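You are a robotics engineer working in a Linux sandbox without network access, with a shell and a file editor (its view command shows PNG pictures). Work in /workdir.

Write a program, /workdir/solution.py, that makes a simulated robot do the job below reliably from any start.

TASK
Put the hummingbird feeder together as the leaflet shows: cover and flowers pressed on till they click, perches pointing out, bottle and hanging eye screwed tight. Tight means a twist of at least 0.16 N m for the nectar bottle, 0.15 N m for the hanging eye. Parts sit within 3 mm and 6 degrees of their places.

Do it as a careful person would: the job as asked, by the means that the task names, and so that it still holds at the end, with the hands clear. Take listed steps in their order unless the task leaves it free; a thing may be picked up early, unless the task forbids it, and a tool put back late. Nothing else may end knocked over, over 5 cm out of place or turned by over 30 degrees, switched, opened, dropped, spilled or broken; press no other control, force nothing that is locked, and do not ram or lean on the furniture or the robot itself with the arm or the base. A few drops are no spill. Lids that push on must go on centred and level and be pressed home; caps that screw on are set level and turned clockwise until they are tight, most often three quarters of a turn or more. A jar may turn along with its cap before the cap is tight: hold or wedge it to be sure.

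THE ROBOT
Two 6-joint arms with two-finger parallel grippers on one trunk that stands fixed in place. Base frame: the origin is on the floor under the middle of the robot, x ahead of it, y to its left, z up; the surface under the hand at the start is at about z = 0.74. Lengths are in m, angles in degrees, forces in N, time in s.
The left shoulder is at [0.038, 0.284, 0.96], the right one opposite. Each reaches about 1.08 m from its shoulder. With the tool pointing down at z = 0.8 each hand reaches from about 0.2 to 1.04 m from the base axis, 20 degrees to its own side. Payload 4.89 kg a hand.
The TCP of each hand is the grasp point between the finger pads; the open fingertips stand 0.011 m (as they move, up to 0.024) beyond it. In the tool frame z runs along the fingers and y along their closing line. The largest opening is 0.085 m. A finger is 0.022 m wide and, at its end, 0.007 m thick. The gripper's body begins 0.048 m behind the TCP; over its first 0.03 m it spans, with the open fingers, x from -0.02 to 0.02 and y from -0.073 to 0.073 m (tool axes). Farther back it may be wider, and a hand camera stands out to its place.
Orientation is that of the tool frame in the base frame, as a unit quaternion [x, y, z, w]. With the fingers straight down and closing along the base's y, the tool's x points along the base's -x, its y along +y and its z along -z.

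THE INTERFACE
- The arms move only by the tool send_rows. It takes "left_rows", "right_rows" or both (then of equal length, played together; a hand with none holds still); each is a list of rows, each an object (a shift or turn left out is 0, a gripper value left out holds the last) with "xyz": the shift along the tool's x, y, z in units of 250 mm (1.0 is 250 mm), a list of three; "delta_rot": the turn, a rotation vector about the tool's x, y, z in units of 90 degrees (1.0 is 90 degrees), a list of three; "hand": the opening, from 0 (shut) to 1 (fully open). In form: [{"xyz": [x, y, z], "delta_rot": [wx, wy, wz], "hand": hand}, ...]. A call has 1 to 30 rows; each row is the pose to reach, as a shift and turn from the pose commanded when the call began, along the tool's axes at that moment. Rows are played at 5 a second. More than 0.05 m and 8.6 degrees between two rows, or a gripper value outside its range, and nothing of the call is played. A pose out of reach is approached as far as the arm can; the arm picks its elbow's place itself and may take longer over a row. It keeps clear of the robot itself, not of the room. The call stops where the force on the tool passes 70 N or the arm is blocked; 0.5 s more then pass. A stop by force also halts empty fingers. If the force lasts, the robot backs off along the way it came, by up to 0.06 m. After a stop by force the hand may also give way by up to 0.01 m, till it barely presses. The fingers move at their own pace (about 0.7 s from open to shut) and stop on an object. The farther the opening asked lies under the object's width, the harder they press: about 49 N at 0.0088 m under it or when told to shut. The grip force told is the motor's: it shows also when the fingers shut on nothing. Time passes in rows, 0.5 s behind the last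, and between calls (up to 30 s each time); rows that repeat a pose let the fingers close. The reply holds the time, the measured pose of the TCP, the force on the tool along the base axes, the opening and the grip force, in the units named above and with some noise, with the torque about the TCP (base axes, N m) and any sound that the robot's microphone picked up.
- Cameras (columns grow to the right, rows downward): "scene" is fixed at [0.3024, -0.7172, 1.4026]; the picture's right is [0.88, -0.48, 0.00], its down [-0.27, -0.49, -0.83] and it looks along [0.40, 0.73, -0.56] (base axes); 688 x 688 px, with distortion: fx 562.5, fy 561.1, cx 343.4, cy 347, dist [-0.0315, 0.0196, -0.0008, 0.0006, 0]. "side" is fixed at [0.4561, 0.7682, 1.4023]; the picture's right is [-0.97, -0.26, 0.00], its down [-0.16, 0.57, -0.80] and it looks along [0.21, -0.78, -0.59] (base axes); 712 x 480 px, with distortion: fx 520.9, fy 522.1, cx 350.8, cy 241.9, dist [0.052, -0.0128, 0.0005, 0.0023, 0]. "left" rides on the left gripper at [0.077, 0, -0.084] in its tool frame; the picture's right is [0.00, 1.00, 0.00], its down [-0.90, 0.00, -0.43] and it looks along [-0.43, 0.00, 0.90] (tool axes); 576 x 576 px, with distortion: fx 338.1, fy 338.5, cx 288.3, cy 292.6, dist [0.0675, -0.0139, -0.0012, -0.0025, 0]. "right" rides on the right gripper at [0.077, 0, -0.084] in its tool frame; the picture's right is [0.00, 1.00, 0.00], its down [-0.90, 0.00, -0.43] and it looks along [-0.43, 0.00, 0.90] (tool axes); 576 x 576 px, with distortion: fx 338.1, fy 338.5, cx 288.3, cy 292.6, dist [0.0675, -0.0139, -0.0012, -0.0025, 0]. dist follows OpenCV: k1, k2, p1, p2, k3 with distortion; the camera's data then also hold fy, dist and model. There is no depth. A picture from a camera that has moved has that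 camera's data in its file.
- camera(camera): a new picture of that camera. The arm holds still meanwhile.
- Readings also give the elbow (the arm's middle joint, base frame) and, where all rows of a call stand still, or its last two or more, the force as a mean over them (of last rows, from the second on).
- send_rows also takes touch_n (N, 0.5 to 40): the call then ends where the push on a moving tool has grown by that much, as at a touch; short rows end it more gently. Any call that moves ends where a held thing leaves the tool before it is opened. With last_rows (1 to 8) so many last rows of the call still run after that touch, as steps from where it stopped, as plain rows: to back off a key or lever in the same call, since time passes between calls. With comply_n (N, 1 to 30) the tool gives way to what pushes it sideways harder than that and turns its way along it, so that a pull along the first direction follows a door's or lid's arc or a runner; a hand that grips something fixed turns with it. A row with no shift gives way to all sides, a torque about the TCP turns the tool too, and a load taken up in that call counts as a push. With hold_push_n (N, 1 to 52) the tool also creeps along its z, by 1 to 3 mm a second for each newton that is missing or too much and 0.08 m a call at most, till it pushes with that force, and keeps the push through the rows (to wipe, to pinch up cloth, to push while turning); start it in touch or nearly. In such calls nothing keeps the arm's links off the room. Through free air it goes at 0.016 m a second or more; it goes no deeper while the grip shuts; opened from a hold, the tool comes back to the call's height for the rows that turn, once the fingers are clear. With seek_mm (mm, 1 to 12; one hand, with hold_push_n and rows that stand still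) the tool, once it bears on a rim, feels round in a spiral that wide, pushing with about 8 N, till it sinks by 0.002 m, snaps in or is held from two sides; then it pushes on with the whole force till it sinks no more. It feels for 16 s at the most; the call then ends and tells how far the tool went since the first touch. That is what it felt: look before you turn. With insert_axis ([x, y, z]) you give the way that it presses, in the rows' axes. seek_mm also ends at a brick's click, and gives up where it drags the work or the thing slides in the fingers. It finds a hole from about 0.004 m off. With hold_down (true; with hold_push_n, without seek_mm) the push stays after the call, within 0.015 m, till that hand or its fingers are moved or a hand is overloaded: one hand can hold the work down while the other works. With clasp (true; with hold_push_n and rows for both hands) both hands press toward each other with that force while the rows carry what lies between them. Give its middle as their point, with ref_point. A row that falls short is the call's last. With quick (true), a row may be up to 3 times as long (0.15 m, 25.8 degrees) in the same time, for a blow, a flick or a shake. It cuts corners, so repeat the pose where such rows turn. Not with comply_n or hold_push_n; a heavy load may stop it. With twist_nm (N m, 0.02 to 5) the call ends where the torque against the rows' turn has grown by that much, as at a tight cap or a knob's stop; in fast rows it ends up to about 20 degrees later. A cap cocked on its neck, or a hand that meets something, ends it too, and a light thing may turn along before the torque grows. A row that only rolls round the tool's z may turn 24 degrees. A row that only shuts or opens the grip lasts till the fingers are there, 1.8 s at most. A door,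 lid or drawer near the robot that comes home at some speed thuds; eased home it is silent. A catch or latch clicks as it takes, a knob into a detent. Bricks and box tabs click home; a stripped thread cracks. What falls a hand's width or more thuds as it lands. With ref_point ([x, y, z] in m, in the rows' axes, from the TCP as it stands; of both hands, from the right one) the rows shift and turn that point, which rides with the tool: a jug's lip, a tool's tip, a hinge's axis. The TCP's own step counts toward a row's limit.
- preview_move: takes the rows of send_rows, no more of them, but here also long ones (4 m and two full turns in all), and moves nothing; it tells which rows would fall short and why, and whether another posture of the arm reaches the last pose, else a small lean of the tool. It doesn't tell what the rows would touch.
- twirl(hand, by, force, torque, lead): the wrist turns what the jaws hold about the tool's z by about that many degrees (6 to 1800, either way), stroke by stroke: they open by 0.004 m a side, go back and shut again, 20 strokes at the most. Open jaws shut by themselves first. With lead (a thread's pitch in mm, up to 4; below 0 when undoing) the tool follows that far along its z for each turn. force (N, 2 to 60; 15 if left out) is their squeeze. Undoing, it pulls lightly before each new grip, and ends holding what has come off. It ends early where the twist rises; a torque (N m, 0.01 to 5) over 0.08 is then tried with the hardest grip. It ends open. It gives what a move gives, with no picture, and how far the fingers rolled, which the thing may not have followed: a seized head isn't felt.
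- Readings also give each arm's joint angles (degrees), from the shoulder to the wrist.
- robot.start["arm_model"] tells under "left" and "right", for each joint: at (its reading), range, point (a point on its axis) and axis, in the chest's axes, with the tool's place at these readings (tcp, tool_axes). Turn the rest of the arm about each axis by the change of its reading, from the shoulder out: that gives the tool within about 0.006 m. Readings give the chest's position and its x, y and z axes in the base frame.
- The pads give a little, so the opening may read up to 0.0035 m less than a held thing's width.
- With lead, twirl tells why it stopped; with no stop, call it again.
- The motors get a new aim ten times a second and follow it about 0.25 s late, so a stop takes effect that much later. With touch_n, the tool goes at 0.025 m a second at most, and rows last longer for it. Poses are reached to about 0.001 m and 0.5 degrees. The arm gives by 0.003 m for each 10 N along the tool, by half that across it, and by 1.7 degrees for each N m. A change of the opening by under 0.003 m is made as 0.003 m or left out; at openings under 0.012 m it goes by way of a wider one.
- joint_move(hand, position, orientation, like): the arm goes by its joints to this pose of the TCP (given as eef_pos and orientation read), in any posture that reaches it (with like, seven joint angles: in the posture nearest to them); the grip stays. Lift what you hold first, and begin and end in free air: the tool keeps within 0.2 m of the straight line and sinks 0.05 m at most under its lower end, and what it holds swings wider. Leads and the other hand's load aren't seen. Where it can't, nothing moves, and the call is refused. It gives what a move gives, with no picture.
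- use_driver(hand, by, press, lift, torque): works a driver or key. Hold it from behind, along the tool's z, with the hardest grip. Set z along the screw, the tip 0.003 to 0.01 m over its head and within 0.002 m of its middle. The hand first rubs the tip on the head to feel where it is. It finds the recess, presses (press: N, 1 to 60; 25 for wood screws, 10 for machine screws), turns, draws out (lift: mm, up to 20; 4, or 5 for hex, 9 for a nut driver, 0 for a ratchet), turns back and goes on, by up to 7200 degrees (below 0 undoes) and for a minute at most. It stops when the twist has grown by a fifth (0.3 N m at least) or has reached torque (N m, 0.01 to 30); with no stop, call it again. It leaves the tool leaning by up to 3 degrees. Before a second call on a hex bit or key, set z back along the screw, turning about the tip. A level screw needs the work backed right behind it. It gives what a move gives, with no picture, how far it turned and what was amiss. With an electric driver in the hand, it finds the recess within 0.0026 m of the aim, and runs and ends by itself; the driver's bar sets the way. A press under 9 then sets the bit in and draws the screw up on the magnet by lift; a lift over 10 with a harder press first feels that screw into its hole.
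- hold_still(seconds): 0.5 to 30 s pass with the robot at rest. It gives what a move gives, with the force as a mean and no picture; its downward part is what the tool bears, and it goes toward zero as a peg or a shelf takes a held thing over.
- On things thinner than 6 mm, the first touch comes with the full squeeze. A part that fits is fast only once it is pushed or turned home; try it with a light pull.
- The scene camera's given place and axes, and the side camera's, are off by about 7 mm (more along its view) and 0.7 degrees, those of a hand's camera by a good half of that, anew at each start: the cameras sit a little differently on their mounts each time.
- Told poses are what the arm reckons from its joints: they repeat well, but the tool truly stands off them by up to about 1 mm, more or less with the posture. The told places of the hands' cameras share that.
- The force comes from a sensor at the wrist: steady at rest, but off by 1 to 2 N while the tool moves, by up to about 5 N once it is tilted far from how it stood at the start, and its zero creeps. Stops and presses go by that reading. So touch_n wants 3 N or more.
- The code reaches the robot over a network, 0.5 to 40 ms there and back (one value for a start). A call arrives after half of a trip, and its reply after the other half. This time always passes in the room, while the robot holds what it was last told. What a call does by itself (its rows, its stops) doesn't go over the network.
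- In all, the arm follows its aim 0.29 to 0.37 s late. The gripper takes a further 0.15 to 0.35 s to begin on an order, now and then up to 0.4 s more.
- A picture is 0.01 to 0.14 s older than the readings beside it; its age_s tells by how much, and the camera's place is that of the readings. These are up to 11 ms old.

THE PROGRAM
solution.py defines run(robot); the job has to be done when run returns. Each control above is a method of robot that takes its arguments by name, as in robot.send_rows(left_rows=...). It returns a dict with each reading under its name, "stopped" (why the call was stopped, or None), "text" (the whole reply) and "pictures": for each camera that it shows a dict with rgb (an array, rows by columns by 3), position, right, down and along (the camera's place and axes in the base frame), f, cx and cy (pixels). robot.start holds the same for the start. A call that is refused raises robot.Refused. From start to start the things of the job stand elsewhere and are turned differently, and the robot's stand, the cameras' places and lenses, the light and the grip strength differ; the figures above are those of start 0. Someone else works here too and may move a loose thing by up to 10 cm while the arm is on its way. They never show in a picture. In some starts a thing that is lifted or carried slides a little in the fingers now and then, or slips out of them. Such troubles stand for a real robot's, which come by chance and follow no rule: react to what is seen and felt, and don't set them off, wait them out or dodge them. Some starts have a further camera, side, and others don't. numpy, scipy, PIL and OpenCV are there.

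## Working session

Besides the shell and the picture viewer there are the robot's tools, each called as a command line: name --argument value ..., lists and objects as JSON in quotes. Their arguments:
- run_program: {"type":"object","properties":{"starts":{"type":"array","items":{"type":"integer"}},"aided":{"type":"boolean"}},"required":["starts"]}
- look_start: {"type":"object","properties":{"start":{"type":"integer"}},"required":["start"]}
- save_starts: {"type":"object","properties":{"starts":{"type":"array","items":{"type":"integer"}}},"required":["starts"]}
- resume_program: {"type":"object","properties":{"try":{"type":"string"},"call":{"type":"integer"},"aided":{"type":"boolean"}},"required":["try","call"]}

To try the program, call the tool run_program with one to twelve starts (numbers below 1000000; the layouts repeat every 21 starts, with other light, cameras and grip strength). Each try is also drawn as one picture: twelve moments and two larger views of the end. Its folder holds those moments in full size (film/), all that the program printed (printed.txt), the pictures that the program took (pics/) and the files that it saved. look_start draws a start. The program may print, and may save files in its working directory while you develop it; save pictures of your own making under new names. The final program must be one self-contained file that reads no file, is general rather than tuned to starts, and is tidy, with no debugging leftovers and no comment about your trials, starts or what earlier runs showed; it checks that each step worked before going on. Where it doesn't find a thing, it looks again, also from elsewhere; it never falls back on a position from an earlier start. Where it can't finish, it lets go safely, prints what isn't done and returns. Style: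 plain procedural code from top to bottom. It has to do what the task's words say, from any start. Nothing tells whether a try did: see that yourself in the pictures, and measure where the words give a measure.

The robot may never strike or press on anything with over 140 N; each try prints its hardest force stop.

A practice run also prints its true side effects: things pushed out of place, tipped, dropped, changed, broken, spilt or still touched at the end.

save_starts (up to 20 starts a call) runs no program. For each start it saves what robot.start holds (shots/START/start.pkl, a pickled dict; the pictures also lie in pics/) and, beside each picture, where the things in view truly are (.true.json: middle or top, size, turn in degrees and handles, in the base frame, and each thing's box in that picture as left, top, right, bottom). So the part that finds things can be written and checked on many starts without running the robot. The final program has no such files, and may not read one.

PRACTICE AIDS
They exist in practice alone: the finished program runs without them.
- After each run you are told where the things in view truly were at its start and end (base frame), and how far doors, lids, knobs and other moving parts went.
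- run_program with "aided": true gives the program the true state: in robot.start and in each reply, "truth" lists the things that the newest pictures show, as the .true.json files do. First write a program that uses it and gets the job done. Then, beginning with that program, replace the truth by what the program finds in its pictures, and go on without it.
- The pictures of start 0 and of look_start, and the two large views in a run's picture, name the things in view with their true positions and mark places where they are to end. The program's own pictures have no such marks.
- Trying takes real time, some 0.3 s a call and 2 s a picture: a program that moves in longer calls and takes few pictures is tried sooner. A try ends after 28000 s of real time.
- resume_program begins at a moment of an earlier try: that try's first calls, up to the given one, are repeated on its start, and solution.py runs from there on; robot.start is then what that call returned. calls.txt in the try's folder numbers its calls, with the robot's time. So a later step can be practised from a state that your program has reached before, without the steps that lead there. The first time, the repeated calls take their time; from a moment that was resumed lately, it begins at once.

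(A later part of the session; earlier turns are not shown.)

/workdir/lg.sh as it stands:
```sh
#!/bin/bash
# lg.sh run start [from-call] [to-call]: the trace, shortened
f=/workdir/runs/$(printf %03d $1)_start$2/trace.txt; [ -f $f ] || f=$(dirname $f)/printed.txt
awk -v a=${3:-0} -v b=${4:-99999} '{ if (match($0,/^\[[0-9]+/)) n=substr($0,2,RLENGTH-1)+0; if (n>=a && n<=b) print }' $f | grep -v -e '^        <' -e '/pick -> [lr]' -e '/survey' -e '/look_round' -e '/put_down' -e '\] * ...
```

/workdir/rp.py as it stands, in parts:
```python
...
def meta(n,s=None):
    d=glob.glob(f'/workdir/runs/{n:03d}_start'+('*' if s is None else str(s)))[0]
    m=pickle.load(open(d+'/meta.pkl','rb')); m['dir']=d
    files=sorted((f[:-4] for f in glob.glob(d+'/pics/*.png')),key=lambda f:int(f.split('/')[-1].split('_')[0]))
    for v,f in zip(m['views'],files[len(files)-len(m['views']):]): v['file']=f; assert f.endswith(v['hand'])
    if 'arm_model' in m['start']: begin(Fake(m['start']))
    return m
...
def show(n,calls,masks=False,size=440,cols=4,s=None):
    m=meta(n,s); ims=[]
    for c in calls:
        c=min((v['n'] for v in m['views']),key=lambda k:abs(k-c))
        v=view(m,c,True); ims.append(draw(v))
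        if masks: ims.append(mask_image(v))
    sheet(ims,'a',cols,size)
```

run_program --starts '[0,3,4,5,6,7]' --aided true

```text
start 0: the program ran to its end; ended at 865 s after 450 calls; force stops 0; side effects: none; picture: runs/027_start0/film.png
truly, at the start (base frame, m): nectar basin middle [0.715, -0.027, 0.754], turned 3.0 degrees; perch middle [0.617, -0.163, 0.754], turned -125.0 degrees; perch middle [0.692, 0.08, 0.754], turned -19.0 degrees; perch middle [0.587, 0.345, 0.754], turned 158.0 degrees; perch middle [0.886, 0.312, 0.754], turned 180.0 degrees; ant moat middle [0.903, 0.077, 0.748], turned 119.0 degrees; feeder cover middle [0.737, 0.212, 0.754], turned -87.0 degrees; feeding flower middle [0.861, -0.089, 0.751], turned 107.0 degrees; feeding flower middle [0.869, -0.311, 0.751], turned 94.0 degrees; feeding flower middle [0.843, -0.37, 0.751], turned 21.0 degrees; feeding flower middle [0.649, -0.23, 0.751], turned 84.0 degrees; nectar bottle middle [0.897, -0.245, 0.768], turned -68.0 degrees; hanging eye middle [0.843, -0.156, 0.747], turned 140.0 degrees; flower holder middle [0.755, -0.265, 0.747], turned -90.0 degrees
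truly, at the end (base frame, m): nectar basin middle [0.568, -0.012, 0.754], turned -61.0 degrees; perch middle [0.655, -0.027, 0.772], turned -10.0 degrees; perch middle [0.552, -0.099, 0.773], turned -100.0 degrees; perch middle [0.584, 0.076, 0.772], turned 80.0 degrees; perch middle [0.48, 0.005, 0.772], turned 170.0 degrees; ant moat middle [0.568, -0.011, 0.892], turned 96.0 degrees; feeder cover middle [0.568, -0.012, 0.773], turned -100.0 degrees; feeding flower middle [0.576, 0.033, 0.775], turned 121.0 degrees; feeding flower middle [0.524, -0.003, 0.775], turned 103.0 degrees; feeding flower middle [0.56, -0.056, 0.775], turned 49.0 degrees; feeding flower middle [0.612, -0.02, 0.775], turned 92.0 degrees; nectar bottle middle [0.568, -0.012, 0.834], turned -118.0 degrees; hanging eye middle [0.568, -0.012, 0.913], turned 26.0 degrees
Stopped: no eye is to be seen.
Not mounted: eye.

start 3: the program ran to its end; ended at 930 s after 423 calls; force stops 0; side effects: none; picture: runs/027_start3/film.png
truly, at the start (base frame, m): nectar basin middle [0.919, -0.015, 0.754], turned -82.0 degrees; perch middle [0.777, 0.427, 0.754], turned -35.0 degrees; perch middle [0.718, -0.017, 0.754], turned -41.0 degrees; perch middle [0.647, 0.255, 0.754], turned -164.0 degrees; perch middle [0.868, 0.419, 0.754], turned -5.0 degrees; ant moat middle [0.884, -0.325, 0.748], turned 166.0 degrees; feeder cover middle [0.806, 0.231, 0.754], turned -74.0 degrees; feeding flower middle [0.74, 0.104, 0.751], turned 35.0 degrees; feeding flower middle [0.67, -0.268, 0.751], turned -147.0 degrees; feeding flower middle [0.668, 0.083, 0.751], turned 80.0 degrees; feeding flower middle [0.808, -0.019, 0.751], turned 169.0 degrees; nectar bottle middle [0.604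, -0.281, 0.768], turned 10.0 degrees; hanging eye middle [0.838, -0.157, 0.747], turned 137.0 degrees; flower holder middle [0.755, -0.215, 0.747], turned -90.0 degrees
truly, at the end (base frame, m): nectar basin middle [0.561, -0.069, 0.754], turned 6.0 degrees; perch middle [0.777, 0.427, 0.754], turned -35.0 degrees; perch middle [0.718, -0.017, 0.754], turned -41.0 degrees; perch middle [0.647, 0.255, 0.754], turned -164.0 degrees; perch middle [0.868, 0.419, 0.754], turned -5.0 degrees; ant moat middle [0.884, -0.325, 0.748], turned 166.0 degrees; feeder cover middle [0.561, -0.069, 0.773], turned -122.0 degrees; feeding flower middle [0.522, -0.045, 0.775], turned 14.0 degrees; feeding flower middle [0.67, -0.268, 0.751], turned -147.0 degrees; feeding flower middle [0.774, 0.086, 0.75], turned 98.0 degrees; feeding flower middle [0.537, -0.107, 0.775], turned 175.0 degrees; nectar bottle middle [0.604, -0.281, 0.768], turned 10.0 degrees; hanging eye middle [0.838, -0.157, 0.747], turned 137.0 degrees
Not mounted: flower, flower, perch, perch, perch, perch, bottle, moat, eye.

start 4: the program ran to its end; ended at 1066 s after 463 calls; force stops 0; side effects: none; picture: runs/027_start4/film.png
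truly, at the start (base frame, m): nectar basin middle [0.698, 0.033, 0.754], turned -106.0 degrees; perch middle [0.723, 0.335, 0.754], turned 62.0 degrees; perch middle [0.82, 0.39, 0.754], turned 34.0 degrees; perch middle [0.829, 0.088, 0.754], turned -77.0 degrees; perch middle [0.721, 0.249, 0.754], turned 82.0 degrees; ant moat middle [0.773, -0.373, 0.748], turned -24.0 degrees; feeder cover middle [0.869, 0.229, 0.754], turned 175.0 degrees; feeding flower middle [0.849, -0.155, 0.751], turned -61.0 degrees; feeding flower middle [0.904, 0.09, 0.751], turned 154.0 degrees; feeding flower middle [0.914, -0.034, 0.751], turned 53.0 degrees; feeding flower middle [0.852, -0.045, 0.751], turned 76.0 degrees; nectar bottle middle [0.784, -0.276, 0.768], turned -3.0 degrees; hanging eye middle [0.836, -0.231, 0.747], turned -10.0 degrees; flower holder middle [0.713, -0.209, 0.747], turned -78.0 degrees
truly, at the end (base frame, m): nectar basin middle [0.636, 0.022, 0.754], turned -109.0 degrees; perch middle [0.668, 0.105, 0.772], turned 69.0 degrees; perch middle [0.603, -0.06, 0.772], turned -111.0 degrees; perch middle [0.719, -0.01, 0.772], turned -21.0 degrees; perch middle [0.553, 0.055, 0.772], turned 159.0 degrees; ant moat middle [0.636, 0.022, 0.892], turned 9.0 degrees; feeder cover middle [0.636, 0.022, 0.773], turned 159.0 degrees; feeding flower middle [0.594, 0.039, 0.775], turned -48.0 degrees; feeding flower middle [0.678, 0.006, 0.775], turned -118.0 degrees; feeding flower middle [0.652, 0.064, 0.775], turned 69.0 degrees; feeding flower middle [0.619, -0.019, 0.775], turned 15.0 degrees; nectar bottle middle [0.636, 0.022, 0.834], turned 29.0 degrees; hanging eye middle [0.636, 0.022, 0.912], turned 31.0 degrees
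Stopped: no eye is to be seen.
Not mounted: eye.

start 5: the program crashed; ended at 1450 s after 901 calls; force stops 0; side effects: hf flower3 is still touched; picture: runs/027_start5/film.png
truly, at the start (base frame, m): nectar basin middle [0.959, -0.031, 0.754], turned 5.0 degrees; perch middle [0.771, 0.006, 0.754], turned 175.0 degrees; perch middle [0.767, 0.33, 0.754], turned -6.0 degrees; perch middle [0.649, 0.13, 0.754], turned -133.0 degrees; perch middle [0.865, 0.367, 0.754], turned -63.0 degrees; ant moat middle [0.847, -0.246, 0.748], turned 105.0 degrees; feeder cover middle [0.882, 0.179, 0.754], turned 107.0 degrees; feeding flower middle [0.861, -0.031, 0.751], turned 111.0 degrees; feeding flower middle [0.955, -0.247, 0.751], turned 16.0 degrees; feeding flower middle [0.802, -0.082, 0.751], turned -142.0 degrees; feeding flower middle [0.628, -0.148, 0.751], turned 16.0 degrees; nectar bottle middle [0.787, -0.445, 0.768], turned 97.0 degrees; hanging eye middle [0.92, -0.312, 0.747], turned 178.0 degrees; flower holder middle [0.73, -0.233, 0.747], turned -77.0 degrees
truly, at the end (base frame, m): nectar basin middle [0.565, -0.008, 0.754], turned 40.0 degrees; perch middle [0.771, 0.006, 0.754], turned 175.0 degrees; perch middle [0.767, 0.33, 0.754], turned -6.0 degrees; perch middle [0.649, 0.13, 0.754], turned -133.0 degrees; perch middle [0.865, 0.367, 0.754], turned -63.0 degrees; ant moat middle [0.847, -0.246, 0.748], turned 105.0 degrees; feeder cover middle [0.565, -0.008, 0.773], turned 90.0 degrees; feeding flower middle [0.52, -0.009, 0.775], turned 133.0 degrees; feeding flower middle [0.61, -0.008, 0.775], turned 31.0 degrees; feeding flower middle [0.565, 0.037, 0.775], turned -129.0 degrees; feeding flower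 middle [0.567, -0.053, 0.788], turned 2.0 degrees; nectar bottle middle [0.787, -0.445, 0.768], turned 97.0 degrees; hanging eye middle [0.92, -0.312, 0.747], turned 178.0 degrees; flower holder middle [0.73, -0.233, 0.747], turned -77.0 degrees; bottle holder middle [0.94, -0.16, 0.753], turned -90.0 degrees
Traceback (most recent call last):
  File "solution.py", line 1550, in run
    plain_run(Spy(robot))
    ~~~~~~~~~^^^^^^^^^^^^
  File "solution.py", line 1412, in run
    mount(missing()[0])
    ~~~~~^^^^^^^^^^^^^^
  File "solution.py", line 1545, in mount
    plain_mount(kind)
    ~~~~~~~~~~~^^^^^^
  File "solution.py", line 1359, in mount
    seat = insert(hand)
  File "solution.py", line 1492, in inner
    out = plain(*a, **k)
  File "solution.py", line 1184, in insert
    height = lower(hand, goal, rim + 7, 1.2)
  File "solution.py", line 1492, in inner
    out = plain(*a, **k)
  File "solution.py", line 1114, in lower
    send(hand, [shift(z=z) @ end for z in np.arange(height, -4, -step)], touch_n=4)
    ~~~~^^^^^^^^^^^^^^^^^^^^^^^^^^^^^^^^^^^^^^^^^^^^^^^^^^^^^^^^^^^^^^^^^^^^^^^^^^^
  File "solution.py", line 318, in send
    reply = world["reply"] = world["robot"].send_rows(**{hand + "_rows": rows}, **options)
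                             ~~~~~~~~~~~~~~~~~~~~~~~~^^^^^^^^^^^^^^^^^^^^^^^^^^^^^^^^^^^^^
  File "solution.py", line 1465, in call
    raise KeyError("too many calls")
KeyError: 'too many calls'

start 6: the program crashed; ended at 1280 s after 901 calls; force stops 186, the hardest at 91 N; side effects: hf bottle is still touched; picture: runs/027_start6/film.png
truly, at the start (base frame, m): nectar basin middle [0.849, -0.067, 0.754], turned 102.0 degrees; perch middle [0.635, -0.056, 0.754], turned -14.0 degrees; perch middle [0.991, -0.009, 0.754], turned -98.0 degrees; perch middle [0.944, 0.12, 0.754], turned -29.0 degrees; perch middle [0.728, 0.218, 0.754], turned 22.0 degrees; ant moat middle [0.632, -0.306, 0.748], turned 174.0 degrees; feeder cover middle [0.874, 0.364, 0.754], turned 69.0 degrees; feeding flower middle [0.958, -0.399, 0.751], turned 176.0 degrees; feeding flower middle [0.956, -0.114, 0.751], turned 99.0 degrees; feeding flower middle [0.633, -0.141, 0.751], turned -13.0 degrees; feeding flower middle [0.698, -0.033, 0.751], turned 110.0 degrees; nectar bottle middle [0.842, 0.069, 0.768], turned -81.0 degrees; hanging eye middle [0.86, -0.441, 0.747], turned -65.0 degrees; flower holder middle [0.755, -0.265, 0.747], turned -90.0 degrees
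truly, at the end (base frame, m): nectar basin middle [0.839, 0.163, 0.754], turned 126.0 degrees; perch middle [0.92, 0.125, 0.771], turned -25.0 degrees; perch middle [0.759, 0.2, 0.771], turned 155.0 degrees; perch middle [0.878, 0.243, 0.771], turned 65.0 degrees; perch middle [0.802, 0.081, 0.771], turned -115.0 degrees; ant moat middle [0.632, -0.306, 0.748], turned 174.0 degrees; feeder cover middle [0.84, 0.162, 0.773], turned 65.0 degrees; feeding flower middle [0.88, 0.143, 0.775], turned -152.0 degrees; feeding flower middle [0.799, 0.181, 0.775], turned -45.0 degrees; feeding flower middle [0.859, 0.203, 0.775], turned 8.0 degrees; feeding flower middle [0.821, 0.121, 0.775], turned 107.0 degrees; nectar bottle middle [0.84, 0.162, 0.838], turned -56.0 degrees; hanging eye middle [0.86, -0.441, 0.747], turned -65.0 degrees; leaflet middle [1.157, -0.084, 0.873], turned -85.0 degrees; bottle holder middle [0.94, -0.21, 0.753], turned -90.0 degrees; flower holder middle [0.755, -0.265, 0.747], turned -90.0 degrees
Traceback (most recent call last):
  File "solution.py", line 1550, in run
    plain_run(Spy(robot))
    ~~~~~~~~~^^^^^^^^^^^^
  File "solution.py", line 1412, in run
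    mount(missing()[0])
    ~~~~~^^^^^^^^^^^^^^
  File "solution.py", line 1545, in mount
    plain_mount(kind)
    ~~~~~~~~~~~^^^^^^
  File "solution.py", line 1360, in mount
    if seat is None or kind in THREADS and not screw_tight(hand):
                                               ~~~~~~~~~~~^^^^^^
  File "solution.py", line 1492, in inner
    out = plain(*a, **k)
  File "solution.py", line 1281, in screw_tight
    bear_down(hand, 3, rest)
    ~~~~~~~~~^^^^^^^^^^^^^^^
  File "solution.py", line 1223, in bear_down
    send(hand, [shift(z=-missing / 2.3) @ tool_of(hand)] * 2)
    ~~~~^^^^^^^^^^^^^^^^^^^^^^^^^^^^^^^^^^^^^^^^^^^^^^^^^^^^^
  File "solution.py", line 318, in send
    reply = world["reply"] = world["robot"].send_rows(**{hand + "_rows": rows}, **options)
                             ~~~~~~~~~~~~~~~~~~~~~~~~^^^^^^^^^^^^^^^^^^^^^^^^^^^^^^^^^^^^^
  File "solution.py", line 1465, in call
    raise KeyError("too many calls")
KeyError: 'too many calls'

start 7: the program ran to its end; ended at 1603 s after 855 calls; force stops 0; side effects: none; picture: runs/027_start7/film.png
truly, at the start (base frame, m): nectar basin middle [0.767, -0.068, 0.754], turned -143.0 degrees; perch middle [0.651, 0.21, 0.754], turned 31.0 degrees; perch middle [0.717, 0.124, 0.754], turned -101.0 degrees; perch middle [0.704, 0.354, 0.754], turned 75.0 degrees; perch middle [0.976, 0.383, 0.754], turned 96.0 degrees; ant moat middle [0.882, -0.373, 0.748], turned -76.0 degrees; feeder cover middle [0.914, 0.168, 0.754], turned 102.0 degrees; feeding flower middle [1.008, 0.015, 0.751], turned 149.0 degrees; feeding flower middle [0.617, -0.037, 0.751], turned 12.0 degrees; feeding flower middle [0.601, -0.399, 0.751], turned 98.0 degrees; feeding flower middle [0.819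, -0.302, 0.751], turned 1.0 degrees; nectar bottle middle [1.01, -0.061, 0.768], turned -138.0 degrees; hanging eye middle [0.969, -0.352, 0.747], turned 155.0 degrees; flower holder middle [0.755, -0.265, 0.747], turned -90.0 degrees
truly, at the end (base frame, m): nectar basin middle [0.56, -0.196, 0.754], turned -166.0 degrees; perch middle [0.643, -0.165, 0.772], turned 20.0 degrees; perch middle [0.476, -0.226, 0.772], turned -160.0 degrees; perch middle [0.59, -0.28, 0.772], turned -70.0 degrees; perch middle [0.53, -0.112, 0.772], turned 110.0 degrees; ant moat middle [0.56, -0.196, 0.892], turned -56.0 degrees; feeder cover middle [0.56, -0.196, 0.773], turned 20.0 degrees; feeding flower middle [0.517, -0.211, 0.775], turned 1.0 degrees; feeding flower middle [0.602, -0.18, 0.775], turned -14.0 degrees; feeding flower middle [0.575, -0.238, 0.775], turned 153.0 degrees; feeding flower middle [0.544, -0.154, 0.775], turned 13.0 degrees; nectar bottle middle [0.56, -0.196, 0.834], turned -136.0 degrees; hanging eye middle [0.56, -0.196, 0.913], turned -166.0 degrees
Stopped: no eye is to be seen.
Not mounted: eye.
```

```bash
cd /workdir; for s in 0 3 4 5 6 7; do ls -l --time-style=full-iso runs/027_start$s/meta.pkl | cut -c30-; done; ./lg.sh 27 0 | awk '/MOUNT eye/{f=1} f' | head -50; echo; ./lg.sh 27 4 | awk '/MOUNT eye/{f=1} f' | head -50
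```

```text
568 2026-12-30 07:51:03.303355056 +0000 runs/027_start0/meta.pkl
949 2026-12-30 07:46:31.351345117 +0000 runs/027_start3/meta.pkl
211 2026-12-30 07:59:36.723373821 +0000 runs/027_start4/meta.pkl
176 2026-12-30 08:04:21.519384230 +0000 runs/027_start5/meta.pkl
506 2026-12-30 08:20:10.059418899 +0000 runs/027_start6/meta.pkl
925 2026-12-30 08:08:57.843394330 +0000 runs/027_start7/meta.pkl
[340|661s] === MOUNT eye cpu 24 
[340|661s] plan_pick 1 24 (right <eye [842.8 -156.5 747.2] z[0.64, 0.76, -0.14]> pinch(w16 low1 l75) 32) 0.1s
[344|675s] follow <eye [842.1 -156.6 747.2] z[0.64, 0.75, -0.14]> -> True like[0.93, 1.0] err[-0.9 -0.6 0.2] tilt98
[347|681s] take right <eye [842.1 -156.6 747.2] z[0.64, 0.75, -0.14]> 16 -> True opening 16.1
[348|682s] hand_over right
[353|690s] measure_grip eye moved [-0.9 -1.7 -0.2] [1.1 -0.2 2.6] [0.86, 1.5] err[0.1 -0.4 0.4] tilt52
[356|696s] take left <eye [740.1 115.6 974.4] z[0.05, 0.79, 0.61]> 8 -> True opening 6.8
[359|699s] measure_grip eye moved [-0.5 0. -2.] [0.1 -0.8 -0.] [0.97, 0.7] err[0.7 1.2 0.8] tilt52
[359|699s] /hand_over -> left 
[362|706s] measure_grip eye moved [-0. 0.3 0.2] [-0. -0.3 -0.] [0.97, 0.69] err[0.7 -0.8 1.6] tilt1
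[362|706s] follow <base [568.4 -12.3 763.5]> -> True like[0.98, 0.32] err[1.4 -0.3 0.]
[364|710s] lower left [571.2 -8.9 888.] 16 1.20 -> 10.70 load[0.2, 0.0]
[367|713s] measure_grip eye moved [-0.1 -0.1 -0.] [0. -1. 0.] [0.97, 0.73] err[1.1 -0.3 -0.3] tilt1
[367|713s] follow <base [567.8 -12.1 763.5]> -> True like[0.98, 0.32] err[0.8 -0.1 0.]
[369|718s] lower left [567.8 -12.1 888.] 16 1.20 -> 4.29 load[0.4, -0.01]
[369|718s] /insert -> [0. 0. 148.] 
[369|718s] screw_tight left
[371|723s] screw_by left 115.30 1.00 -> True load[17.5, 0.02] z937.5 roll-124
[376|732s] take left <eye [567.5 -12.5 913.]> 8 -> True opening 6.8
[378|738s] screw_by left 180.20 1.00 -> True load[15.7, 0.01] z935.9 roll-125
[382|746s] take left <eye [568.4 -11.8 912.1]> 8 -> True opening 7.1
[384|752s] screw_by left 179.80 1.00 -> True load[20.9, 0.01] z934.4 roll-125
[388|760s] take left <eye [567.8 -12.4 911.6]> 8 -> False opening 13.9
[390|763s] forget <eye [567.8 -12.4 911.6]> -> None 
[390|763s] look_round [567.8 -12.4 740.]
[395|775s] /screw_tight -> False 
[395|775s] === MOUNT eye cpu 26 
[395|775s] survey 0
[413|802s] survey 50
[431|830s] survey -50
[450|865s] end cpu 34

[350|853s] === MOUNT eye cpu 288 
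[350|853s] plan_pick 1 24 (right <eye [836.9 -231.7 747.2] z[-0.16, -0.98, -0.14]> pinch(w16 low1 l75) 32) 0.1s
[352|857s] follow <eye [836.9 -231.6 747.2] z[-0.18, -0.97, -0.14]> -> True like[0.95, 0.99] err[0.9 -0.6 0.2] tilt98
[355|863s] take right <eye [836.9 -231.6 747.2] z[-0.18, -0.97, -0.14]> 16 -> True opening 16.1
[356|864s] hand_over right
[361|877s] measure_grip eye moved [0. 0.5 0.1] [-1.4 -1.9 2.4] [0.83, 1.85] err[0.9 -0.1 -0.1] tilt52
[364|883s] take left <eye [559.9 -195.1 957.9] z[0.04, 0.81, 0.58]> 8 -> True opening 7.3
[367|886s] measure_grip eye moved [-0.6 -0.9 -0.6] [0.4 -0.5 -0.3] [0.97, 0.65] err[-0.4 0.8 -0.8] tilt54
[367|886s] /hand_over -> left 
[370|895s] measure_grip eye moved [-0. 0.5 3.9] [-0. 0.2 -0.1] [0.97, 0.76] err[0.9 -0.1 -3.2] tilt3
[370|895s] follow <base [633.7 22.2 763.5]> -> True like[0.98, 0.3] err[0.7 0.2 0.]
[372|900s] lower left [636.2 25.9 888.] 16 1.20 -> 5.42 load[3.3, 0.01]
[375|902s] measure_grip eye moved [0.3 0.3 0.1] [-0. 3.8 0.1] [0.98, 0.7] err[0.8 0.5 -0.4] tilt3
[375|902s] follow <base [633.7 22.7 763.5]> -> True like[0.98, 0.31] err[0.7 0.7 0.]
[377|908s] lower left [633.7 22.7 888.] 16 1.20 -> 4.33 load[2.2, 0.01]
[377|908s] /insert -> [0. 0. 148.] 
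[377|908s] screw_tight left
[380|915s] screw_by left 113.80 1.00 -> True load[22.3, 0.04] z936.5 roll-126
[384|923s] take left <eye [635.4 22. 913.8]> 8 -> True opening 6.6
[386|929s] screw_by left 179.90 1.00 -> True load[22.8, 0.02] z934.8 roll-125
[390|938s] take left <eye [634.9 22.8 913.2]> 8 -> True opening 6.6
[392|945s] screw_by left 180.00 1.00 -> True load[22.2, 0.03] z934.3 roll-125
[396|953s] take left <eye [635.2 21.8 912.5]> 8 -> True opening 6.6
[399|962s] screw_by left 180.20 1.00 -> True load[27.1, 0.03] z933.4 roll-125
[403|970s] take left <eye [635.3 22.8 912.]> 8 -> False opening 14.0
[405|972s] forget <eye [635.3 22.8 912.]> -> None 
[405|972s] look_round [635.3 22.8 740.]
[409|979s] /screw_tight -> False 
[409|979s] === MOUNT eye cpu 291 
[409|979s] survey 0
[426|1003s] survey 50
[444|1030s] survey -50
[463|1066s] end cpu 300
```

```bash
cd /workdir; ./lg.sh 27 3 | awk '/MOUNT flower/{f=1} f' | head -90
```

```text
[102|194s] === MOUNT flower cpu 11 
[102|194s] plan_pick 4 96 (left <flower [741.4 105.8 751.2]> pinch(w13 low0 l0) 28.80) 0.1s
[104|196s] follow <flower [741.8 104.5 751.2]> -> True like[0.89, 1.0] err[1.8 0.5 0.2]
[104|196s] forget <perch [717. -15.1 754.]> -> None 
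[104|196s] forget <flower [669.6 86.8 750.6] z[0.87, 0.05, -0.5]> -> None 
[107|202s] take left <flower [741.8 104.5 751.2]> 12.80 -> True opening 12.9
[110|206s] measure_grip flower moved [-0.1 0.1 0.6] [-0. -0.5 0.4] [0.94, 0.67] err[1.6 -0.4 -0.8] tilt1
[110|206s] follow <base [561.9 -69.6 763.5]> -> True like[0.92, 1.0] err[1.9 0.4 0.]
[112|212s] lower left [523. -46.9 764.] 15 1.20 -> 0.84 load[1.1, 0.0]
[112|212s] /insert -> [-45. 0. 24.] 
[118|221s] !! None ['heard: snap']
[119|223s] /press_home -> True 
[121|226s] follow <base [562.9 -69.5 763.5]> -> True like[0.96, 0.95] err[1.9 0.5 0.]
[121|226s] === MOUNT flower cpu 12 
[121|226s] plan_pick 3 72 (right <flower [808.8 -18.3 751.1]> pinch(w13 low0 l0) 28.80) 0.1s
[124|236s] follow <flower [807.8 -18.2 751.1]> -> True like[0.88, 1.0] err[-0.2 0.8 0.1]
[124|236s] forget <perch [718.5 -17.1 754.]> -> None 
[127|242s] take right <flower [807.8 -18.2 751.1]> 12.80 -> False opening 0.0
[129|245s] /pick -> None 
[129|245s] === MOUNT flower cpu 12 
[129|245s] plan_pick 3 72 (right <flower [807.8 -18.2 751.1]> pinch(w13 low0 l0) 28.80) 0.1s
[131|246s] forget <flower [807.8 -18.2 751.1]> -> None 
[131|246s] look_round [807.8 -18.2 751.1]
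[135|253s] forget <flower [669.6 86.8 750.6] z[0.87, 0.05, -0.5]> -> None 
[135|253s] add <flower [816. -110. 751.3] z[-0.65, -0.11, 0.75]> -> True 0.80 err[-0. 1. 1.3] tilt42
[135|253s] follow <flower [807.8 -18.2 751.1]> -> False like[0.0, 1.0] err[-8.2 92.8 1.1] tilt42
[135|253s] /pick -> None 
[135|253s] === MOUNT flower cpu 13 
[135|253s] plan_pick 3 72 (right <flower [816. -110. 751.3] z[-0.65, -0.11, 0.75]> pinch(w13 low0 l30) 28.80) 0.1s
[137|256s] follow <flower [815.3 -110.5 751.3] z[-0.63, -0.18, 0.75]> -> True like[0.82, 1.0] err[-0.7 0.5 1.3] tilt42
[140|262s] take right <flower [815.3 -110.5 751.3] z[-0.63, -0.18, 0.75]> 12.80 -> True opening 13.3
[143|266s] measure_grip flower moved [-1.1 -0.6 2.1] [0.1 0.7 -0.1] [0.84, 0.65] err[0.4 1.5 -1.4] tilt14
[143|266s] follow <base [559.9 -68.6 763.5]> -> True like[0.96, 0.96] err[-1.1 1.4 0.]
[145|272s] lower right [537. -107.4 764.] 15 1.20 -> 1.48 load[0.2, 0.09]
[145|272s] /insert -> [-0. -45. 24.] 
[150|280s] !! None ['heard: snap']
[151|282s] /press_home -> True 
[153|284s] follow <base [560.5 -67.2 763.5]> -> True like[0.97, 0.9] err[-0.5 1.8 0.]
[153|284s] === MOUNT flower cpu 14 
[153|284s] plan_pick 2 48 (left <flower [669.6 86.8 750.6] z[0.87, 0.05, -0.5]> pinch(w7 low1 l60) 23.40) 0.5s
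[156|293s] follow <flower [669.6 83.5 750.6] z[0.86, 0.11, -0.5]> -> True like[0.91, 1.0] err[1.6 0.5 -0.4]
[156|293s] forget <perch [716.8 -16. 754.]> -> None 
[159|299s] take left <flower [669.6 83.5 750.6] z[0.86, 0.11, -0.5]> 7.40 -> False opening 0.0
[161|302s] /pick -> None 
[161|302s] === MOUNT flower cpu 15 
[161|302s] plan_pick 2 48 (right <flower [669.6 83.5 750.6] z[0.86, 0.11, -0.5]> pinch(w7 low1 l60) 23.40) 0.6s
[164|312s] follow <flower [673.1 85.6 750.6] z[0.87, -0.05, -0.5]> -> True like[0.9, 1.0] err[0.1 1.6 -0.4]
[164|312s] forget <perch [719.1 -17.3 754.]> -> None 
[167|318s] take right <flower [673.1 85.6 750.6] z[0.87, -0.05, -0.5]> 7.40 -> False opening 0.0
[169|321s] /pick -> None 
[169|321s] === MOUNT flower cpu 15 
[169|321s] plan_pick 2 48 (left <flower [673.1 85.6 750.6] z[0.87, -0.05, -0.5]> pinch(w7 low1 l60) 23.40) 0.6s
[172|332s] follow <flower [677.1 84.5 750.6] z[0.87, -0.04, -0.5]> -> True like[0.91, 1.0] err[1.1 -0.5 -0.4]
[172|332s] forget <perch [716.9 -15.8 754.]> -> None 
[175|338s] take left <flower [677.1 84.5 750.6] z[0.87, -0.04, -0.5]> 7.40 -> False opening 0.0
[177|341s] /pick -> None 
[177|341s] === MOUNT flower cpu 16 
[177|341s] plan_pick 2 48 (left <flower [677.1 84.5 750.6] z[0.87, -0.04, -0.5]> pinch(w7 low1 l60) 23.40) 0.6s
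[179|342s] follow <flower [682.9 83.7 750.6] z[0.87, -0.05, -0.5]> -> True like[0.92, 1.0] err[1.9 -0.3 -0.4]
[182|348s] take left <flower [682.9 83.7 750.6] z[0.87, -0.05, -0.5]> 7.40 -> False opening 0.0
[184|351s] /pick -> None 
[184|351s] === MOUNT flower cpu 17 
[184|351s] plan_pick 2 48 (left <flower [682.9 83.7 750.6] z[0.87, -0.05, -0.5]> pinch(w7 low1 l60) 23.40) 0.6s
[186|353s] follow <flower [686.9 81.7 750.6] z[0.87, -0.01, -0.5]> -> True like[0.91, 1.0] err[1.9 -0.3 -0.4]
[189|359s] take left <flower [686.9 81.7 750.6] z[0.87, -0.01, -0.5]> 7.40 -> False opening 0.0
[191|362s] /pick -> None 
[191|362s] === MOUNT flower cpu 18 
[191|362s] plan_pick 2 48 (left <flower [686.9 81.7 750.6] z[0.87, -0.01, -0.5]> pinch(w7 low1 l60) 23.40) 0.6s
[193|364s] follow <flower [690. 81.2 750.6] z[0.86, 0.13, -0.5]> -> True like[0.91, 1.0] err[2. 0.2 -0.4]
[196|370s] take left <flower [690. 81.2 750.6] z[0.86, 0.13, -0.5]> 7.40 -> False opening 0.0
[198|373s] /pick -> None 
[198|373s] === MOUNT flower cpu 19 
[198|373s] plan_pick 2 48 (right <flower [690. 81.2 750.6] z[0.86, 0.13, -0.5]> pinch(w7 low1 l60) 23.40) 0.5s
[201|384s] follow <flower [691.1 81.5 750.6] z[0.85, 0.19, -0.5]> -> True like[0.91, 1.0] err[0.1 1.5 -0.4]
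[201|384s] forget <perch [718.9 -17.6 754.]> -> None 
[204|390s] take right <flower [691.1 81.5 750.6] z[0.85, 0.19, -0.5]> 7.40 -> False opening 0.0
[206|392s] /pick -> None 
[206|392s] === MOUNT flower cpu 20 
[206|392s] plan_pick 2 48 (right <flower [691.1 81.5 750.6] z[0.85, 0.19, -0.5]> pinch(w7 low1 l60) 23.40) 0.5s
[208|394s] follow <flower [692.2 82. 750.6] z[0.85, 0.19, -0.5]> -> True like[0.9, 1.0] err[0.2 1. -0.4]
[211|400s] take right <flower [692.2 82. 750.6] z[0.85, 0.19, -0.5]> 7.40 -> False opening 0.0
[213|403s] /pick -> None 
[213|403s] === MOUNT flower cpu 20 
[213|403s] plan_pick 2 48 (right <flower [692.2 82. 750.6] z[0.85, 0.19, -0.5]> pinch(w7 low1 l60) 23.40) 0.6s
[215|405s] follow <flower [693.7 83.1 750.6] z[0.85, 0.19, -0.5]> -> True like[0.9, 1.0] err[-0.3 1.1 -0.4]
[218|411s] take right <flower [693.7 83.1 750.6] z[0.85, 0.19, -0.5]> 7.40 -> False opening 0.0
[220|413s] /pick -> None 
[220|413s] === MOUNT flower cpu 21 
[220|413s] plan_pick 2 48 (right <flower [693.7 83.1 750.6] z[0.85, 0.19, -0.5]> pinch(w7 low1 l60) 23.40) 0.5s
[222|415s] follow <flower [705.9 92. 750.6] z[0.85, -0.16, -0.5]> -> True like[0.75, 0.98] err[-0.1 1. -0.4]
```

```bash
cd /workdir; cat > cl.py <<'E'
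import sys
from rp import *
np.set_printoptions(precision=2,suppress=True,linewidth=200)
m=meta(int(sys.argv[1]),int(sys.argv[2])); a,b=int(sys.argv[3]),int(sys.argv[4])
for c in m['calls']:
    if a<=c['n']<=b:
        r=c['reply']; h='left' if 'left_rows' in c['kw'] else 'right'
        rows=c['kw'][h+'_rows']; o={k:v for k,v in c['kw'].items() if not k.endswith('rows')}
        print(c['n'],r['clock'],h[0],len(rows),'hand',None if 'hand' not in rows[-1] else round(rows[-1]['hand']*85,1),o or '',np.array(r[h+'_eef_pos'])*1000,'F',r[h+'_contact_force'],'M',r[h+'_moment'],'w',round(r[h+'_gripper_width']*1000,1),r[h+'_finger_force'],'roll',r[h+'_joint angles'][6],(r['stopped'] or '')[:50])
E
python cl.py 27 0 376 390; python cl.py 27 4 397 405; python -c "
from rp import *
show(27,[156,164,172,179,186,193,201,208],False,s=3)
m=meta(27,3)
for v in m['views']:
    if v['n'] in (18,104,156,164,172,179): print(v['n'],[(t['centre'],t['tilt'],t['size']) for t in v['truth'] if 'feeding' in t['name']])
"
```

```text
376 731.6 l 2 hand 0.0  [567.3 -12.4 936.4] F [-0.6, 0.7, -0.3] M [0.0, -0.05, -0.01] w 6.8 49.5 roll 55.2 
377 732.6 l 2 hand None  [567.5 -12.4 936.2] F [-2.8, 2.5, 16.7] M [0.06, 0.13, -0.01] w 6.8 48.4 roll 55.2 
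378 738.0 l 24 hand None {'twist_nm': 0.08} [569.4 -12.  935.9] F [-0.1, 3.4, 15.7] M [-0.11, -0.25, 0.01] w 6.8 48.5 roll -125.0 
379 739.1 l 2 hand None  [568.9 -12.  935.9] F [0.3, 1.7, 5.3] M [-0.12, -0.33, 0.01] w 6.8 48.5 roll -125.0 
380 741.1 l 2 hand 42.0  [568.7 -12.  935.5] F [-0.9, 0.2, -0.5] M [-0.03, -0.14, -0.01] w 42.5 0.0 roll -125.0 
381 744.3 l 13 hand None  [567.9 -12.7 933.2] F [-0.6, 0.0, -0.4] M [-0.01, -0.1, -0.01] w 42.5 0.0 roll 54.8 
382 746.0 l 2 hand 0.0  [567.9 -12.3 934.9] F [-1.3, 0.9, 3.1] M [0.03, -0.06, 0.0] w 7.1 48.7 roll 54.8 
383 747.0 l 2 hand None  [568.  -12.3 934.8] F [-3.6, 2.4, 20.1] M [0.09, 0.13, 0.02] w 7.1 48.6 roll 54.8 
384 752.4 l 24 hand None {'twist_nm': 0.08} [568.3 -11.9 934.4] F [-5.5, 0.8, 20.9] M [0.11, 0.16, 0.01] w 6.8 48.7 roll -124.9 
385 753.5 l 2 hand None  [568.3 -11.8 934.4] F [-3.4, -0.7, 8.5] M [0.05, 0.03, 0.0] w 6.8 48.5 roll -124.9 
386 755.3 l 2 hand 42.0  [568.3 -11.9 934.4] F [-0.2, -0.2, -0.2] M [0.01, -0.05, -0.02] w 42.5 0.0 roll -124.8 
387 758.5 l 13 hand None  [568.3 -11.9 931.7] F [0.0, 0.0, -0.3] M [-0.01, -0.01, 0.0] w 42.5 0.0 roll 55.0 
388 760.4 l 2 hand 0.0  [568.3 -12.  932.1] F [0.0, 0.1, 0.9] M [-0.07, -0.02, 0.0] w 13.9 49.0 roll 54.9 
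389 761.8 l 2 hand 42.0  [568.3 -11.8 931. ] F [-0.1, 0.0, 0.1] M [-0.01, -0.02, 0.0] w 42.5 0.1 roll 54.9 
390 763.0 l 3 hand None  [ 567.9  -11.7 1001.6] F [-0.5, 0.0, -0.5] M [-0.02, -0.09, -0.01] w 42.5 0.0 roll 54.9 
397 953.7 l 2 hand None  [635.   22.6 933.9] F [-3.8, 2.5, 22.3] M [0.03, 0.12, 0.01] w 6.6 47.5 roll 55.2 
398 954.7 l 2 hand None  [635.   22.6 933.9] F [-4.2, 2.7, 26.1] M [0.08, 0.2, 0.01] w 6.6 46.7 roll 55.2 
399 961.7 l 24 hand None {'twist_nm': 0.08} [635.7  21.8 933.4] F [-3.8, 6.7, 27.1] M [-0.1, 0.28, 0.03] w 6.6 46.6 roll -125.0 
400 962.7 l 2 hand None  [635.7  21.6 933.5] F [-0.9, 4.6, 10.8] M [-0.17, 0.08, -0.01] w 6.6 47.0 roll -125.0 
401 964.7 l 2 hand 42.0  [635.6  21.9 933.5] F [-0.3, 0.8, 1.9] M [-0.11, -0.04, 0.0] w 42.3 0.0 roll -125.1 
402 967.9 l 13 hand None  [634.9  21.9 931.5] F [-0.8, 0.3, 1.3] M [-0.04, -0.1, 0.01] w 42.3 0.1 roll 55.0 
403 969.5 l 2 hand 0.0  [634.8  21.9 931.4] F [-0.8, 0.6, 1.2] M [-0.04, -0.07, 0.01] w 14.0 46.8 roll 55.0 
404 970.9 l 2 hand 42.0  [634.8  21.9 931.4] F [-0.3, 0.0, 1.3] M [0.01, -0.05, 0.0] w 42.3 0.1 roll 55.0 
405 972.1 l 3 hand None  [ 635.8   21.8 1001.6] F [-0.3, 0.3, 2.1] M [-0.04, -0.03, 0.0] w 42.3 0.1 roll 55.0 
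18 [([0.74, 0.104, 0.751], 0, [0.025, 0.024, 0.022]), ([0.67, -0.268, 0.751], 0, [0.025, 0.024, 0.022]), ([0.668, 0.083, 0.751], 0, [0.025, 0.024, 0.022]), ([0.808, -0.019, 0.751], 0, [0.025, 0.024, 0.022])]
104 [([0.74, 0.104, 0.751], 0, [0.025, 0.024, 0.022]), ([0.67, -0.268, 0.751], 0, [0.025, 0.024, 0.022]), ([0.668, 0.083, 0.751], 0, [0.025, 0.024, 0.022]), ([0.808, -0.019, 0.751], 0, [0.025, 0.024, 0.022])]
156 [([0.522, -0.045, 0.775], 0, [0.025, 0.024, 0.022]), ([0.67, -0.268, 0.751], 0, [0.025, 0.024, 0.022]), ([0.668, 0.083, 0.751], 0, [0.025, 0.024, 0.022]), ([0.537, -0.107, 0.775], 0, [0.025, 0.024, 0.022])]
164 [([0.522, -0.045, 0.775], 0, [0.025, 0.024, 0.022]), ([0.67, -0.268, 0.751], 0, [0.025, 0.024, 0.022]), ([0.673, 0.084, 0.751], 0, [0.025, 0.024, 0.022]), ([0.537, -0.107, 0.775], 0, [0.025, 0.024, 0.022])]
172 [([0.522, -0.045, 0.775], 0, [0.025, 0.024, 0.022]), ([0.67, -0.268, 0.751], 0, [0.025, 0.024, 0.022]), ([0.676, 0.085, 0.751], 0, [0.025, 0.024, 0.022]), ([0.537, -0.107, 0.775], 0, [0.025, 0.024, 0.022])]
179 [([0.522, -0.045, 0.775], 0, [0.025, 0.024, 0.022]), ([0.67, -0.268, 0.751], 0, [0.025, 0.024, 0.022]), ([0.681, 0.084, 0.751], 0, [0.025, 0.024, 0.022]), ([0.537, -0.107, 0.775], 0, [0.025, 0.024, 0.022])]
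```

View /workdir/v/a.png

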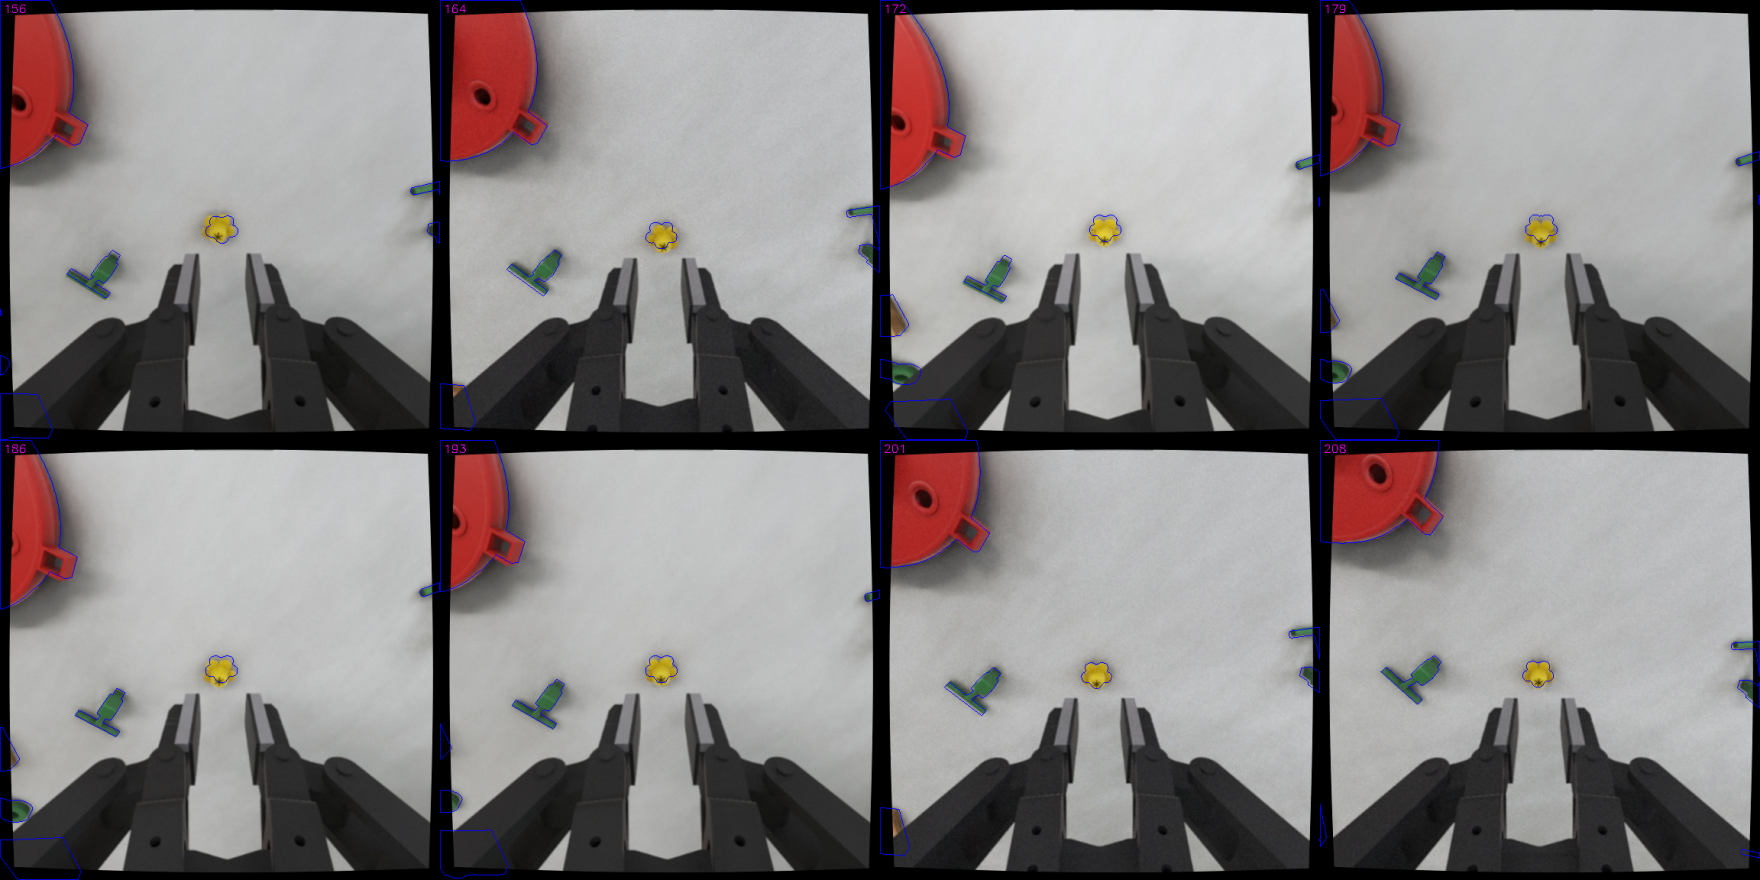

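```bash
cd /workdir; ./lg.sh 27 5 | grep -n MOUNT | head -12; ./lg.sh 27 5 | awk '/MOUNT flower/{n++} n>=4' | grep -v 'follow <base' | head -60
```

```text
36:[85|161s] === MOUNT cover cpu 11 
51:[106|201s] === MOUNT flower cpu 12 
62:[124|237s] === MOUNT flower cpu 13 
74:[143|269s] === MOUNT flower cpu 14 
85:[162|303s] === MOUNT flower cpu 16 
128:[232|414s] === MOUNT flower cpu 22 
172:[302|523s] === MOUNT flower cpu 28 
215:[372|630s] === MOUNT flower cpu 35 
258:[442|740s] === MOUNT flower cpu 41 
301:[512|850s] === MOUNT flower cpu 48 
344:[582|958s] === MOUNT flower cpu 54 
387:[652|1067s] === MOUNT flower cpu 62 
[162|303s] === MOUNT flower cpu 16 
[162|303s] plan_pick 1 24 (right <flower [627.1 -146.9 751.3] z[-0.63, -0.2, 0.75]> pinch(w13 low0 l30) 28.80) 0.1s
[164|305s] follow <flower [627.1 -148.7 751.3] z[-0.64, -0.16, 0.75]> -> True like[0.79, 1.0] err[-0.9 -0.7 0.3]
[167|311s] take right <flower [627.1 -148.7 751.3] z[-0.64, -0.16, 0.75]> 12.80 -> True opening 12.7
[170|315s] measure_grip flower moved [0.4 0.1 -0.7] [0.1 0. -0.2] [0.81, 0.6] err[-0.7 -0.9 1.6] tilt42
[172|320s] lower right [565.4 -54. 764.] 15 1.20 -> 9.18 load[0.5, -0.14]
[175|323s] measure_grip flower moved [0.1 0.2 -0.2] [0.2 0.1 -0.3] [0.76, 0.59] err[-0.9 0.4 1.4] tilt41
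[177|328s] lower right [565.5 -53. 764.] 15 1.20 -> 8.64 load[1.1, -0.07]
[180|331s] measure_grip flower moved [0.6 -0.3 -1.1] [-0.2 -0.2 0.4] [0.81, 0.59] err[-0.4 -0.1 3.] tilt41
[182|335s] lower right [566.7 -53.1 764.] 15 1.20 -> 9.76 load[0.3, -0.09]
[185|338s] measure_grip flower moved [0.4 -0.2 -0.8] [-0.2 -0.1 0.3] [0.82, 0.58] err[-0.9 0.1 3.4] tilt41
[187|342s] lower right [564.6 -53.1 764.] 15 1.20 -> 11.60 load[-0.4, -0.06]
[190|346s] measure_grip flower moved [-0.6 -0. 1.1] [-0.1 0.3 0.2] [0.8, 0.59] err[-1.3 -0.3 2.3] tilt41
[192|350s] lower right [565.8 -52.2 764.] 15 1.20 -> 9.89 load[0.5, -0.08]
[195|353s] measure_grip flower moved [-0.1 0. 0.2] [0. 0.2 -0.] [0.8, 0.59] err[-0.6 0.1 2.4] tilt41
[197|358s] lower right [565.3 -54.5 764.] 15 1.20 -> 8.96 load[0.9, -0.09]
[200|361s] measure_grip flower moved [0.3 0.1 -0.6] [0.1 0. -0.1] [0.8, 0.59] err[-0.9 -0.3 3.6] tilt41
[202|366s] lower right [567.8 -53.2 764.] 15 1.20 -> 9.83 load[0.4, -0.06]
[205|369s] measure_grip flower moved [-0.6 0.2 1.2] [0.1 0.4 -0.2] [0.77, 0.6] err[-1.4 0.2 2.1] tilt40
[207|374s] lower right [563. -53.3 764.] 15 1.20 -> 9.29 load[-0.5, -0.07]
[210|377s] measure_grip flower moved [0.7 -0. -1.3] [-0. -0.1 0.] [0.77, 0.59] err[-1.3 -0.2 2.9] tilt40
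[212|381s] lower right [566.7 -52.1 764.] 15 1.20 -> 9.99 load[0.9, -0.09]
[215|384s] measure_grip flower moved [-0.1 -0. 0.3] [-0.1 0.2 0.2] [0.81, 0.59] err[-1.3 -0.5 2.7] tilt40
[217|389s] lower right [564.7 -54.2 764.] 15 1.20 -> 9.80 load[0.0, -0.12]
[220|392s] measure_grip flower moved [-0.4 -0.1 0.7] [-0. 0.2 0.1] [0.78, 0.6] err[-1.2 0.2 2.] tilt40
[222|397s] lower right [566.3 -54.5 764.] 15 1.20 -> 8.81 load[0.1, -0.09]
[225|400s] measure_grip flower moved [0.3 -0.2 -0.5] [-0.1 0. 0.2] [0.79, 0.6] err[-1.1 0. 2.7] tilt40
[227|404s] lower right [564. -52. 764.] 15 1.20 -> 10.18 load[-0.5, -0.1]
[228|405s] /insert -> None 
[228|405s] put_down right
[230|411s] lower right [784.8 144.8 742.4] 13 2.00 -> 1.66 load[0.2, 0.07]
[232|414s] === MOUNT flower cpu 22 
[232|414s] plan_pick 1 24 (right <flower [780. 140. 751.3] z[-0.47, -0.47, 0.75]> pinch(w13 low0 l30) 28.80) 0.1s
[234|415s] follow <flower [780.7 140.7 751.3] z[-0.44, -0.49, 0.75]> -> True like[0.77, 1.0] err[-1.3 -1.3 0.3]
[234|415s] forget <perch [649.9 131.4 754.]> -> None 
[237|421s] take right <flower [780.7 140.7 751.3] z[-0.44, -0.49, 0.75]> 12.80 -> True opening 12.7
[240|425s] measure_grip flower moved [0.5 -0.4 -0.9] [-0.3 -0.2 0.6] [0.78, 0.61] err[-0.9 -0.5 2.] tilt42
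[242|429s] lower right [565. -53.2 764.] 15 1.20 -> 8.93 load[0.6, -0.14]
[245|433s] measure_grip flower moved [0. -0.1 0.] [-0.1 0.1 0.1] [0.79, 0.59] err[-1.1 -0.8 1.9] tilt42
[247|437s] lower right [565.1 -53.7 764.] 15 1.20 -> 9.52 load[0.2, -0.16]
[250|440s] measure_grip flower moved [0.6 -0.2 -1.2] [-0.1 -0.2 0.2] [0.81, 0.6] err[-0.5 -0.3 3.7] tilt42
[252|444s] lower right [566.1 -52.7 764.] 15 1.20 -> 9.85 load[-0.3, -0.1]
[255|448s] measure_grip flower moved [-0.2 0.2 0.5] [0.1 0.2 -0.2] [0.82, 0.58] err[-1.1 -0.4 3.1] tilt42
[257|452s] lower right [564.3 -54.6 764.] 15 1.20 -> 10.55 load[0.3, -0.1]
[260|455s] measure_grip flower moved [-0.1 0. 0.3] [-0.1 0.3 0.1] [0.8, 0.58] err[-1. -0.2 2.9] tilt41
[262|460s] lower right [564.2 -52.7 764.] 15 1.20 -> 9.03 load[0.7, -0.14]
[265|463s] measure_grip flower moved [0.3 -0. -0.5] [-0. 0.1 0.] [0.81, 0.59] err[-0.8 -1.2 3.7] tilt41
[267|467s] lower right [565.6 -54.5 764.] 15 1.20 -> 9.74 load[0.4, -0.13]
[270|471s] measure_grip flower moved [-0.3 -0.1 0.7] [-0.1 0.3 0.1] [0.83, 0.6] err[-1.2 -0.8 2.3] tilt41
[272|475s] lower right [566.8 -52.1 764.] 15 1.20 -> 8.75 load[0.3, -0.07]
[275|478s] measure_grip flower moved [0.1 -0. -0.1] [0. 0.1 -0.] [0.82, 0.58] err[-0.5 -1.3 2.7] tilt40
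[277|482s] lower right [563.1 -55.6 764.] 15 1.20 -> 9.96 load[0.0, -0.08]
[280|486s] measure_grip flower moved [0.7 -0.2 -1.4] [-0.1 -0.2 0.3] [0.8, 0.6] err[-1.2 -1.4 4.1] tilt41
[282|490s] lower right [565.8 -51.6 764.] 15 1.20 -> 10.38 load[-0.1, -0.12]
[285|494s] measure_grip flower moved [0.1 -0. -0.2] [0. 0.1 0.] [0.8, 0.58] err[-1.9 -0.4 4.7] tilt41
[287|498s] lower right [564.3 -54.5 764.] 15 1.20 -> 11.01 load[0.2, -0.1]
[290|502s] measure_grip flower moved [-0.3 0.1 0.7] [-0.1 0.2 0.1] [0.79, 0.59] err[-1.7 -0.5 3.4] tilt41
[292|506s] lower right [566.2 -54.8 764.] 15 1.20 -> 10.26 load[0.5, -0.06]
[295|509s] measure_grip flower moved [0.2 0.2 -0.3] [0.1 0.1 -0.2] [0.81, 0.57] err[-1.2 -0.5 4.2] tilt40
[297|513s] lower right [564.5 -52.6 764.] 15 1.20 -> 10.39 load[0.6, -0.06]
```

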